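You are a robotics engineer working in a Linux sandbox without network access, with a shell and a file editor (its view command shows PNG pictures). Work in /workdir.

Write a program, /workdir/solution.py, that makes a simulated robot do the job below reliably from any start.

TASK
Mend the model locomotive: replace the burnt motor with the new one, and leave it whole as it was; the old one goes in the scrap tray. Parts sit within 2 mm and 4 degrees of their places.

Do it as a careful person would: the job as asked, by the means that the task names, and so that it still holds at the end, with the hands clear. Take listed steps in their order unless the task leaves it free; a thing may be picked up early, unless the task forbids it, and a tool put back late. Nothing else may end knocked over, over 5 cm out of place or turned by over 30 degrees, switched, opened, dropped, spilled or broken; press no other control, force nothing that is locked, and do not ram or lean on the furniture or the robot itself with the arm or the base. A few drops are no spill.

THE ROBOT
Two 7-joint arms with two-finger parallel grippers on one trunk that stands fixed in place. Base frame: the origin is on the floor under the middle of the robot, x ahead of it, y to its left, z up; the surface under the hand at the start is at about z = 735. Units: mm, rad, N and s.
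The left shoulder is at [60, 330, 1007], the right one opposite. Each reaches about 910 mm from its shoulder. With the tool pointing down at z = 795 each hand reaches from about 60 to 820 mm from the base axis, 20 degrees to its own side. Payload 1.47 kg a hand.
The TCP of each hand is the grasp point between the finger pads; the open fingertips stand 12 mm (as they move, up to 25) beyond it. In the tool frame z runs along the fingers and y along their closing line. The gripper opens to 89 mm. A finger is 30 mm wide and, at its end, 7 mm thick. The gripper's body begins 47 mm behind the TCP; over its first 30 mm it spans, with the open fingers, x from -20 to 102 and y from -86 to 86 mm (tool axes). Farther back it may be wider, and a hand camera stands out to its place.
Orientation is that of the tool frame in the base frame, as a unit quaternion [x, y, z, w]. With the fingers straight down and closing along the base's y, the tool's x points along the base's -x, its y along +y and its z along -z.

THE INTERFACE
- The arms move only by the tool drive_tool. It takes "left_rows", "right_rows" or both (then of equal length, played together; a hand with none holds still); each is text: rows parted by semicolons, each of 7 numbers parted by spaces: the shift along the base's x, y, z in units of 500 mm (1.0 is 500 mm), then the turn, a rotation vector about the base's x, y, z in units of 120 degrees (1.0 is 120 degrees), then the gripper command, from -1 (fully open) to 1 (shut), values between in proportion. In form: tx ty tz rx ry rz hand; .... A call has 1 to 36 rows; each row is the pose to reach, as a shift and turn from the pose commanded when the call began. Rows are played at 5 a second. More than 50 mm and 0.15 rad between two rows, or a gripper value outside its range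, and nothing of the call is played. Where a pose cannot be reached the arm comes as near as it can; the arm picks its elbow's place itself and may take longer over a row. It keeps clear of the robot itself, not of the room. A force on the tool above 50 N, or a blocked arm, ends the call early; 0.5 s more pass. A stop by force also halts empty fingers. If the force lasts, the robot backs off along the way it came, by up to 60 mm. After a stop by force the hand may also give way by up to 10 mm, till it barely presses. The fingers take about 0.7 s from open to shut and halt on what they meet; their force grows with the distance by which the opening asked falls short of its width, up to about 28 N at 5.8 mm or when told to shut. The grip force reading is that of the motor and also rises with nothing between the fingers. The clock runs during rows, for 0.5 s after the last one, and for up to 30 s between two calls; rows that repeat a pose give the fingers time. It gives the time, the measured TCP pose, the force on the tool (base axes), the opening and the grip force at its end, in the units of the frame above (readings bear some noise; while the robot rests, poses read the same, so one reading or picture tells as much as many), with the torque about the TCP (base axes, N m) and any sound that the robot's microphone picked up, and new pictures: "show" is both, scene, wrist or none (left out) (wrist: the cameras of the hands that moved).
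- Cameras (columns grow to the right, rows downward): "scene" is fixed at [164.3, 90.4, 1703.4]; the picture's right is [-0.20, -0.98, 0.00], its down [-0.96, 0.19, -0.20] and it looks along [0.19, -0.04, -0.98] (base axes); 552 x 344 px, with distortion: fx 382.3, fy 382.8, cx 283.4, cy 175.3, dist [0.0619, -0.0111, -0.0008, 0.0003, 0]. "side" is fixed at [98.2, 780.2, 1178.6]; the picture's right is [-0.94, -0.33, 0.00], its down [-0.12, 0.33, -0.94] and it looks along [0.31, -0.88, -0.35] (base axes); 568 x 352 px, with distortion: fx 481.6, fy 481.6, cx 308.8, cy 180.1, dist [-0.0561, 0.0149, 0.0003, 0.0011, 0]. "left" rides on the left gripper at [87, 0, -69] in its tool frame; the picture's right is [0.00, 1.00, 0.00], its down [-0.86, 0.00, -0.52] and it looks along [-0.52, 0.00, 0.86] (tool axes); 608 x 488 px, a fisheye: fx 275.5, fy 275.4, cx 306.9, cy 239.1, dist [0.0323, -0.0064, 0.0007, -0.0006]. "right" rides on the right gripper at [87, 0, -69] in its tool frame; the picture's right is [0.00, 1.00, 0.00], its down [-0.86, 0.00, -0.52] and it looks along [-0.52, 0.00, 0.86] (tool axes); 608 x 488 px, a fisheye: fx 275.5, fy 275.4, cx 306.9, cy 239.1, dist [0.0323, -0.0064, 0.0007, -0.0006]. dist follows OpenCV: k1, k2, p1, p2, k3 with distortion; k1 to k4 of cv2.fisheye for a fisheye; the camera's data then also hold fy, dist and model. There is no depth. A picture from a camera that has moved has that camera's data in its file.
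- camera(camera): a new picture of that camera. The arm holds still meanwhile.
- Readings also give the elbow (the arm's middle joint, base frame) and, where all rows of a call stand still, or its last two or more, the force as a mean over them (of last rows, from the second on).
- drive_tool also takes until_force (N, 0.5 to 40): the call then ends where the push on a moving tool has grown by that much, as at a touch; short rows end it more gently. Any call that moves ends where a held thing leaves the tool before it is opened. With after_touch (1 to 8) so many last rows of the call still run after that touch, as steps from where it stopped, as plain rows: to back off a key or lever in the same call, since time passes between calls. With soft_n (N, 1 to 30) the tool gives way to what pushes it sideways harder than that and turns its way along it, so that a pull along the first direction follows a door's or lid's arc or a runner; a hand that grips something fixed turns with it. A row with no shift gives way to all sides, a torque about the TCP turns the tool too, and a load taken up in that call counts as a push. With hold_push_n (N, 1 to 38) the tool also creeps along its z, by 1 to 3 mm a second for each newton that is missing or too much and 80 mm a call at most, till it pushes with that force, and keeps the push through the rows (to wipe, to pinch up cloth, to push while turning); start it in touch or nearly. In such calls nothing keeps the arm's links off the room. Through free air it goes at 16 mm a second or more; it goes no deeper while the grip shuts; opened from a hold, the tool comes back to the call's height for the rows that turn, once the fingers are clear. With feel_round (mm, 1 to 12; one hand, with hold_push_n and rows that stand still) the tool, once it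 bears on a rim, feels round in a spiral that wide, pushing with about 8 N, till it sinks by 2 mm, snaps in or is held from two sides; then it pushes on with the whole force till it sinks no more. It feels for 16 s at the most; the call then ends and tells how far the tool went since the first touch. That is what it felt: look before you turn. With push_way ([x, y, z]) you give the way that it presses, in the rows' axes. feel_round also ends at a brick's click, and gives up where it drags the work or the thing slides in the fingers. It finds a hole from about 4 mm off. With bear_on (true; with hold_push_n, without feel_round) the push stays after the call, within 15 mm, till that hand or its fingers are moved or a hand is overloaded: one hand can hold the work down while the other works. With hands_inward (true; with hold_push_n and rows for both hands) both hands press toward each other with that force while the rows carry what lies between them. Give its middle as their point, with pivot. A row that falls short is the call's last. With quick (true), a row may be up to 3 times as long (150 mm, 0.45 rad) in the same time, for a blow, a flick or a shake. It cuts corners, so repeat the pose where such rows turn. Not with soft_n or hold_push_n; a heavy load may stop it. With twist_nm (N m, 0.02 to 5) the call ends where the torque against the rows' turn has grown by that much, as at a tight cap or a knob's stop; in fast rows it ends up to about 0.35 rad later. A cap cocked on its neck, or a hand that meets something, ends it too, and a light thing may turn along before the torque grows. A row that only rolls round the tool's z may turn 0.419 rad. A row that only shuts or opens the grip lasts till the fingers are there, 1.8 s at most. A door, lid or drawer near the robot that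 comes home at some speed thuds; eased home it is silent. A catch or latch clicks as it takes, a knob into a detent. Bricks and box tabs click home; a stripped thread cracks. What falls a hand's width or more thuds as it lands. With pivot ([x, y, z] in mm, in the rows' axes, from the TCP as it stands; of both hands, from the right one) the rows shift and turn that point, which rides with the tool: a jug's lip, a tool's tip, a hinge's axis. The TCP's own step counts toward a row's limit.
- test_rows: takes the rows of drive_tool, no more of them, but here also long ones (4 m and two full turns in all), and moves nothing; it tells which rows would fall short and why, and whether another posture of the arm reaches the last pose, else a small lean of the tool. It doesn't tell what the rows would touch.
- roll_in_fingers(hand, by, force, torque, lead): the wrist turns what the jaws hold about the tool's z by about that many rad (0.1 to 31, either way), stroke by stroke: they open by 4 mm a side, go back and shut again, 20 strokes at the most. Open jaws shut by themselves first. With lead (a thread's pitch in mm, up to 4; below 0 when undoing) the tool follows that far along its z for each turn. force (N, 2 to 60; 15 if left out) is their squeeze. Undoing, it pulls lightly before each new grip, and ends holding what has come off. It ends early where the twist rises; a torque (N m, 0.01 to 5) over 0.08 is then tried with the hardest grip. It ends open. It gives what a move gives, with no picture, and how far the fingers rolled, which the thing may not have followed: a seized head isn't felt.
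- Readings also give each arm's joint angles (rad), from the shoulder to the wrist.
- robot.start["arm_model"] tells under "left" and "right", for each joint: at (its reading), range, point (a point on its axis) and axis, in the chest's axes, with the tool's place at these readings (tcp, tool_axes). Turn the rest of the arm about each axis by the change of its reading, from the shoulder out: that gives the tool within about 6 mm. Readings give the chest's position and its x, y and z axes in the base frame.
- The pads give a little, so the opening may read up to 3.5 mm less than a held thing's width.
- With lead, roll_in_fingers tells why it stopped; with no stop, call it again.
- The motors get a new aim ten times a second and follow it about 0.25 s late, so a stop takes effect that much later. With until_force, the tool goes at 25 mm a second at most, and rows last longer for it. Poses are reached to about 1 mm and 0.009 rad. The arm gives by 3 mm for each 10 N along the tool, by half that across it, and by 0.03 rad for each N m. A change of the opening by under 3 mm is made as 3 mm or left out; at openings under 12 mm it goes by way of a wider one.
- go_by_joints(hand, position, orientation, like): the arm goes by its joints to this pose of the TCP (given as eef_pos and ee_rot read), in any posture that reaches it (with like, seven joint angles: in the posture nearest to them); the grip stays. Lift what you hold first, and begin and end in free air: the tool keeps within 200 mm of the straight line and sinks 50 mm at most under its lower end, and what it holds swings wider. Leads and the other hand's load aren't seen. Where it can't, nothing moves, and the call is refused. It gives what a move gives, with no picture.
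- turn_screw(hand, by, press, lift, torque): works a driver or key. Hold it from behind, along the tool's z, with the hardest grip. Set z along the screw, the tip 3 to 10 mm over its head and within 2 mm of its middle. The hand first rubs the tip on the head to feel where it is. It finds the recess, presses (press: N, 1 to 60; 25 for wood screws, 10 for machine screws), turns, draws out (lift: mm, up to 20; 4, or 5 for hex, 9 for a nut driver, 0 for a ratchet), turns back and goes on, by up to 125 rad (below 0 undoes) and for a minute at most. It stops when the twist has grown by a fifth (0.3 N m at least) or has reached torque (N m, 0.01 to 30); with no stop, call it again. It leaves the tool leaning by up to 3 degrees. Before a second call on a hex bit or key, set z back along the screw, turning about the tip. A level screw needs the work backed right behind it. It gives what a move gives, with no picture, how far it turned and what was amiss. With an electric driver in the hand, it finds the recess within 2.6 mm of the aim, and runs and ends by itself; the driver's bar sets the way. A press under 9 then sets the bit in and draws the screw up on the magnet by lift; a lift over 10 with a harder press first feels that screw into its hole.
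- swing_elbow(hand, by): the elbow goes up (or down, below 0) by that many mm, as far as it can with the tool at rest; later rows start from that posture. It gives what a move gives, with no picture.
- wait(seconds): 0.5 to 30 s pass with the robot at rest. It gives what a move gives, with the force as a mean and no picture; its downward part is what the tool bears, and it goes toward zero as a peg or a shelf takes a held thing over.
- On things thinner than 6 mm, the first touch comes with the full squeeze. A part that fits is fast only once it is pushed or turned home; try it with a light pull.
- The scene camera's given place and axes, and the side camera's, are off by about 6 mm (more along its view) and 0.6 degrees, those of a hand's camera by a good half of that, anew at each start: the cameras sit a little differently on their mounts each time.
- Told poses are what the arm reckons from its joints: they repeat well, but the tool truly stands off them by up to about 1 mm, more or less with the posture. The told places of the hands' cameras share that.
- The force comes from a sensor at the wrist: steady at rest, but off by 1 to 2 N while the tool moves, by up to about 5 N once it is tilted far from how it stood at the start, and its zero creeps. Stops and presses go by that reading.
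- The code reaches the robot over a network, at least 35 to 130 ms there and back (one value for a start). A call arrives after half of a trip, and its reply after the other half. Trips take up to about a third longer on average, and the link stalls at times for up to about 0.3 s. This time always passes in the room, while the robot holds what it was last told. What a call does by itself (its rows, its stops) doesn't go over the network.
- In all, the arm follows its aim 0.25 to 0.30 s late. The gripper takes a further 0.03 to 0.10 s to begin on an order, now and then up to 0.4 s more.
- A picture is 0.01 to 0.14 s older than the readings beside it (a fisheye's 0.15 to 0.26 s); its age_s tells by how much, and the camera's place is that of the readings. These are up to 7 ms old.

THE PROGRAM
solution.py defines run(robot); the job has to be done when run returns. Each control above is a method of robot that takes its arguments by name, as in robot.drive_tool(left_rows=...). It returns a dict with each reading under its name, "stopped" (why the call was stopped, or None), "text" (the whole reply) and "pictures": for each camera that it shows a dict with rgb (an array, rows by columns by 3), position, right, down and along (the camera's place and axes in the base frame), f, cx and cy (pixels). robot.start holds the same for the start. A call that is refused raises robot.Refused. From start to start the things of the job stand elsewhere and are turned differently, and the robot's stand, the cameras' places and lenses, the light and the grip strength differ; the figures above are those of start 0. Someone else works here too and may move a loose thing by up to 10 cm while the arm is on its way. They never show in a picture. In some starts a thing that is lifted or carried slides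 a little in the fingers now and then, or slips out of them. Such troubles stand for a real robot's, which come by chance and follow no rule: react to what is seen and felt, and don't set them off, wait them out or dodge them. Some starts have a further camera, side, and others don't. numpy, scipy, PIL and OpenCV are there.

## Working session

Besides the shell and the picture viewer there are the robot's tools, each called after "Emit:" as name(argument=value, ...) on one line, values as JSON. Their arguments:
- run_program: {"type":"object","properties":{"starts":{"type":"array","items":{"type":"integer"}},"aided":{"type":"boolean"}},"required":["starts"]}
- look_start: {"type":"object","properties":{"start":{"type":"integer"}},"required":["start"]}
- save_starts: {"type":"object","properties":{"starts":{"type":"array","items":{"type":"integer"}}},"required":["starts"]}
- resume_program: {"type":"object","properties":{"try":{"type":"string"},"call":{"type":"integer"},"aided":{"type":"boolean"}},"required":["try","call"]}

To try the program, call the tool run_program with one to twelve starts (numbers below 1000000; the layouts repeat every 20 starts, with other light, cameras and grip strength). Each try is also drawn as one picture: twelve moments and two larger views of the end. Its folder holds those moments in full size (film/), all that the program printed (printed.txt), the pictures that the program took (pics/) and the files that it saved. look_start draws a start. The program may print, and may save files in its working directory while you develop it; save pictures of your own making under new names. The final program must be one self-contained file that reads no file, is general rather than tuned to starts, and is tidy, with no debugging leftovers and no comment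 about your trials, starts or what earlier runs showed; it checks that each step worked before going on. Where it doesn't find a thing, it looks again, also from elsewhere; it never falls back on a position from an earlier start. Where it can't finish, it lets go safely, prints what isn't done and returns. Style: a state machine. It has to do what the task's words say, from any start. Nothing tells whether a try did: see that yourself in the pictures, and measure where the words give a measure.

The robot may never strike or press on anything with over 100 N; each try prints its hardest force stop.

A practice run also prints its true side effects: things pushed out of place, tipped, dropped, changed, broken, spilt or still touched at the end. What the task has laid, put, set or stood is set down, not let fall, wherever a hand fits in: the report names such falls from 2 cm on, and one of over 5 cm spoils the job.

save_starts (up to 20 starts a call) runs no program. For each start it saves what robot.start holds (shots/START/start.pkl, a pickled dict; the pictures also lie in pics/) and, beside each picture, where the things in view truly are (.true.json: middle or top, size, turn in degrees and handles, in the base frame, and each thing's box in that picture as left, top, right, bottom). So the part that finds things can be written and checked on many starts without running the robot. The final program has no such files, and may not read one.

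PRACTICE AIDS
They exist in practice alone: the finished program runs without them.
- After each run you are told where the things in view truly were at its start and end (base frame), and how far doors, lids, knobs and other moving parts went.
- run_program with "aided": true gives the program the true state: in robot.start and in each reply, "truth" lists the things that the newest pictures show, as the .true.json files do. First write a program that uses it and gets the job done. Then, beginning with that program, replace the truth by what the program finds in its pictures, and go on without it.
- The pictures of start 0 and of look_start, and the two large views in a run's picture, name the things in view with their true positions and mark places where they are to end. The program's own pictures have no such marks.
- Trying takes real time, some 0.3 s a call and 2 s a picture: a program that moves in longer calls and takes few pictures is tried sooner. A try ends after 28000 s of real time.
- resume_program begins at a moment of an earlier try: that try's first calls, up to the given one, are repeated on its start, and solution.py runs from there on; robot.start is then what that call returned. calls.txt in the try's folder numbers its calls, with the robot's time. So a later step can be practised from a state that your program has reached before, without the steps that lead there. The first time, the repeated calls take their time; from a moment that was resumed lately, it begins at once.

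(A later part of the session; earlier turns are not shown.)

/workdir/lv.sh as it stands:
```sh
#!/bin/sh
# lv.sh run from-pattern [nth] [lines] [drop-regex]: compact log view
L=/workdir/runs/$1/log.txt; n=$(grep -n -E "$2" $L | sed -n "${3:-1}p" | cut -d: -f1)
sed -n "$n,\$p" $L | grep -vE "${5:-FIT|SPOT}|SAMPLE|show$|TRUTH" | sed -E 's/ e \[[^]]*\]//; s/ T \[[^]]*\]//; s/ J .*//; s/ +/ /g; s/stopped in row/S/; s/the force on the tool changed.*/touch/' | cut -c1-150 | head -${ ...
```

Emit:
run_program(starts=[80,82,83,84], aided=true)

```text
start 80: the program ran to its end; ended at 1636 s after 907 calls; force stops 0; side effects: none; picture: runs/044_start80/film.png
truly, at the start (base frame, mm): new motor middle [389.0, -29.0, 754.0], turned -175.0 degrees; locomotive shell middle [450.0, 15.0, 790.0], turned -90.0 degrees; scrap tray top [335.0, 180.0, 748.0], turned -90.0 degrees; scrap tray middle [335.0, 180.0, 756.0], turned -90.0 degrees; locomotive leaflet middle [667.0, 15.0, 877.0], turned -90.0 degrees; locomotive chassis middle [450.0, 15.0, 770.0], turned -90.0 degrees; cream project board middle [510.0, 15.0, 749.0], turned -90.0 degrees; blue lead middle [540.0, 421.0, 737.0]; yellow lead middle [625.0, 421.0, 737.0]
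truly, at the end (base frame, mm): new motor middle [449.0, 15.0, 775.0], turned 90.0 degrees; locomotive shell middle [449.0, 15.0, 790.0], turned -90.0 degrees; burnt motor middle [334.0, 180.0, 758.0], turned -91.0 degrees; scrap tray top [334.0, 180.0, 748.0], turned -91.0 degrees; scrap tray middle [334.0, 180.0, 756.0], turned -91.0 degrees; blue lead middle [540.0, 421.0, 737.0]; locomotive chassis middle [449.0, 15.0, 770.0], turned -90.0 degrees; yellow lead middle [625.0, 421.0, 737.0]; cream project board middle [510.0, 15.0, 749.0], turned -90.0 degrees; blue plug middle [520.0, 575.0, 741.0], turned -180.0 degrees; blue plug middle [560.0, 575.0, 741.0], turned -180.0 degrees; yellow plug middle [605.0, 575.0, 741.0], turned -180.0 degrees; yellow plug middle [645.0, 575.0, 741.0], turned -180.0 degrees; locomotive leaflet middle [667.0, 15.0, 877.0], turned -90.0 degrees
carry: the right hand was stopped: the held thing left the tool (hook)
carry: the right hand was stopped: the held thing left the tool (hook)
carry: the right hand was stopped: the held thing left the tool (hook)
search: the new motor is not to be found
carry: the right hand was stopped: the held thing left the tool (hook)
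carry: the right hand was stopped: the held thing left the tool (hook)
carry: the right hand was stopped: the held thing left the tool (hook)
carry: the right hand was stopped: the held thing left the tool (hook)
carry: the right hand was stopped: stopped in row 4 (right hand): the held thing left the tool; the commanded pose is now the measured one
turn_over: the right hand did not get the shell back
The locomotive is mended.

start 82: the program ran to its end; ended at 2061 s after 1110 calls; force stops 0; side effects: none; picture: runs/044_start82/film.png
truly, at the start (base frame, mm): new motor middle [469.0, -49.0, 754.0], turned 96.0 degrees; locomotive shell middle [400.0, 15.0, 790.0], turned -90.0 degrees; scrap tray top [307.0, 53.0, 748.0], turned 93.0 degrees; locomotive chassis middle [400.0, 15.0, 770.0], turned -90.0 degrees; locomotive leaflet middle [617.0, 15.0, 877.0], turned -90.0 degrees; scrap tray middle [307.0, 53.0, 756.0], turned 93.0 degrees; cream project board middle [460.0, 15.0, 749.0], turned -90.0 degrees; blue lead middle [490.0, 421.0, 737.0]; yellow lead middle [575.0, 421.0, 737.0]
truly, at the end (base frame, mm): new motor middle [400.0, 15.0, 775.0], turned 89.0 degrees; locomotive shell middle [400.0, 15.0, 790.0], turned -90.0 degrees; burnt motor middle [273.0, 92.0, 756.0], turned -133.0 degrees; scrap tray top [263.0, 58.0, 748.0], turned 60.0 degrees; scrap tray middle [263.0, 58.0, 756.0], turned 60.0 degrees; locomotive chassis middle [400.0, 15.0, 770.0], turned -90.0 degrees; blue lead middle [490.0, 421.0, 737.0]; cream project board middle [460.0, 15.0, 749.0], turned -90.0 degrees; yellow lead middle [575.0, 421.0, 737.0]; blue plug middle [470.0, 574.0, 741.0], turned 180.0 degrees; blue plug middle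 [510.0, 574.0, 741.0], turned -180.0 degrees; yellow plug middle [555.0, 574.0, 741.0], turned -180.0 degrees; locomotive leaflet middle [617.0, 15.0, 877.0], turned -90.0 degrees; yellow plug middle [595.0, 574.0, 741.0], turned 180.0 degrees
carry: the right hand was stopped: the held thing left the tool (hook)
carry: the right hand was stopped: the held thing left the tool (hook)
carry: the right hand was stopped: the held thing left the tool (hook)
carry: the right hand was stopped: the held thing left the tool (hook)
carry: the right hand was stopped: the held thing left the tool (hook)
turn_over: the right hand did not get the new motor back
carry: the right hand was stopped: the held thing left the tool (hook)
carry: the right hand was stopped: the held thing left the tool (hook)
grip: the fingers did not close on the decoder
The locomotive is mended.

start 83: the program ran to its end; ended at 1277 s after 676 calls; force stops 0; side effects: none; picture: runs/044_start83/film.png
truly, at the start (base frame, mm): new motor middle [240.0, -97.0, 754.0], turned 122.0 degrees; locomotive shell middle [400.0, -35.0, 790.0], turned -90.0 degrees; scrap tray top [285.0, 130.0, 748.0], turned -90.0 degrees; scrap tray middle [285.0, 130.0, 756.0], turned -90.0 degrees; locomotive chassis middle [400.0, -35.0, 770.0], turned -90.0 degrees; locomotive leaflet middle [617.0, -35.0, 877.0], turned -90.0 degrees; cream project board middle [460.0, -35.0, 749.0], turned -90.0 degrees; blue lead middle [490.0, 371.0, 737.0]
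truly, at the end (base frame, mm): new motor middle [400.0, -35.0, 775.0], turned 90.0 degrees; bridge weight middle [400.0, -80.0, 793.0], turned -93.0 degrees; decoder board middle [334.0, -207.0, 753.0], turned -90.0 degrees; locomotive shell middle [488.0, -156.0, 765.0], turned -91.0 degrees; burnt motor middle [286.0, 130.0, 758.0], turned 90.0 degrees; scrap tray top [285.0, 130.0, 748.0], turned -90.0 degrees; blue lead middle [490.0, 371.0, 737.0]; yellow lead middle [575.0, 371.0, 737.0]; scrap tray middle [285.0, 130.0, 756.0], turned -90.0 degrees; blue plug middle [470.0, 525.0, 741.0], turned -180.0 degrees; locomotive chassis middle [400.0, -35.0, 770.0], turned -90.0 degrees; blue plug middle [510.0, 525.0, 741.0], turned -180.0 degrees; yellow plug middle [555.0, 525.0, 741.0], turned -180.0 degrees; locomotive leaflet middle [617.0, -35.0, 877.0], turned -90.0 degrees; cream project board middle [460.0, -35.0, 749.0], turned -90.0 degrees; yellow plug middle [595.0, 525.0, 741.0], turned -180.0 degrees
carry: the right hand was stopped: the held thing left the tool (hook)
carry: the right hand was stopped: stopped in row 12 (right hand): the held thing left the tool; the commanded pose is now the measured one
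carry: the right hand was stopped: the held thing left the tool (hook)
carry: the right hand was stopped: the held thing left the tool (hook)
carry: the right hand was stopped: the held thing left the tool (hook)
carry: the right hand was stopped: the held thing left the tool (hook)
carry: the right hand was stopped: the held thing left the tool (hook)
grip: the fingers did not close on the weight
grip: the fingers did not close on the weight
grip: the fingers did not close on the weight
grip: the fingers did not close on the weight
grip: the fingers did not close on the weight
grip: the fingers did not close on the weight
grip: the fingers did not close on the weight
grip: the fingers did not close on the weight
Not done: the weight is not in place; the decoder is not in place; the shell is not in place

start 84: the program ran to its end; ended at 1583 s after 856 calls; force stops 0; side effects: none; picture: runs/044_start84/film.png
truly, at the start (base frame, mm): new motor middle [334.0, -136.0, 754.0], turned 168.0 degrees; locomotive shell middle [400.0, 15.0, 790.0], turned -90.0 degrees; scrap tray top [285.0, 180.0, 748.0], turned -90.0 degrees; locomotive chassis middle [400.0, 15.0, 770.0], turned -90.0 degrees; locomotive leaflet middle [617.0, 15.0, 877.0], turned -90.0 degrees; cream project board middle [460.0, 15.0, 749.0], turned -90.0 degrees; scrap tray middle [285.0, 180.0, 756.0], turned -90.0 degrees; blue lead middle [490.0, 421.0, 737.0]; yellow lead middle [575.0, 421.0, 737.0]
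truly, at the end (base frame, mm): new motor middle [399.0, 15.0, 775.0], turned -90.0 degrees; locomotive shell middle [399.0, 15.0, 790.0], turned -90.0 degrees; burnt motor middle [286.0, 181.0, 758.0], turned 90.0 degrees; scrap tray top [285.0, 180.0, 748.0], turned -90.0 degrees; scrap tray middle [285.0, 180.0, 756.0], turned -90.0 degrees; blue lead middle [490.0, 421.0, 737.0]; locomotive chassis middle [399.0, 15.0, 770.0], turned -90.0 degrees; yellow lead middle [575.0, 421.0, 737.0]; cream project board middle [460.0, 15.0, 749.0], turned -90.0 degrees; blue plug middle [470.0, 575.0, 741.0], turned -180.0 degrees; blue plug middle [510.0, 575.0, 741.0], turned -180.0 degrees; yellow plug middle [555.0, 575.0, 741.0], turned -180.0 degrees; yellow plug middle [595.0, 575.0, 741.0], turned -180.0 degrees; locomotive leaflet middle [617.0, 15.0, 877.0], turned -90.0 degrees
carry: the right hand was stopped: the held thing left the tool (hook)
carry: the right hand was stopped: the held thing left the tool (hook)
carry: the right hand was stopped: the held thing left the tool (hook)
carry: the right hand was stopped: the held thing left the tool (hook)
carry: the right hand was stopped: the held thing left the tool (hook)
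carry: the right hand was stopped: the held thing left the tool (hook)
carry: the right hand was stopped: the held thing left the tool (hook)
The locomotive is mended.
```

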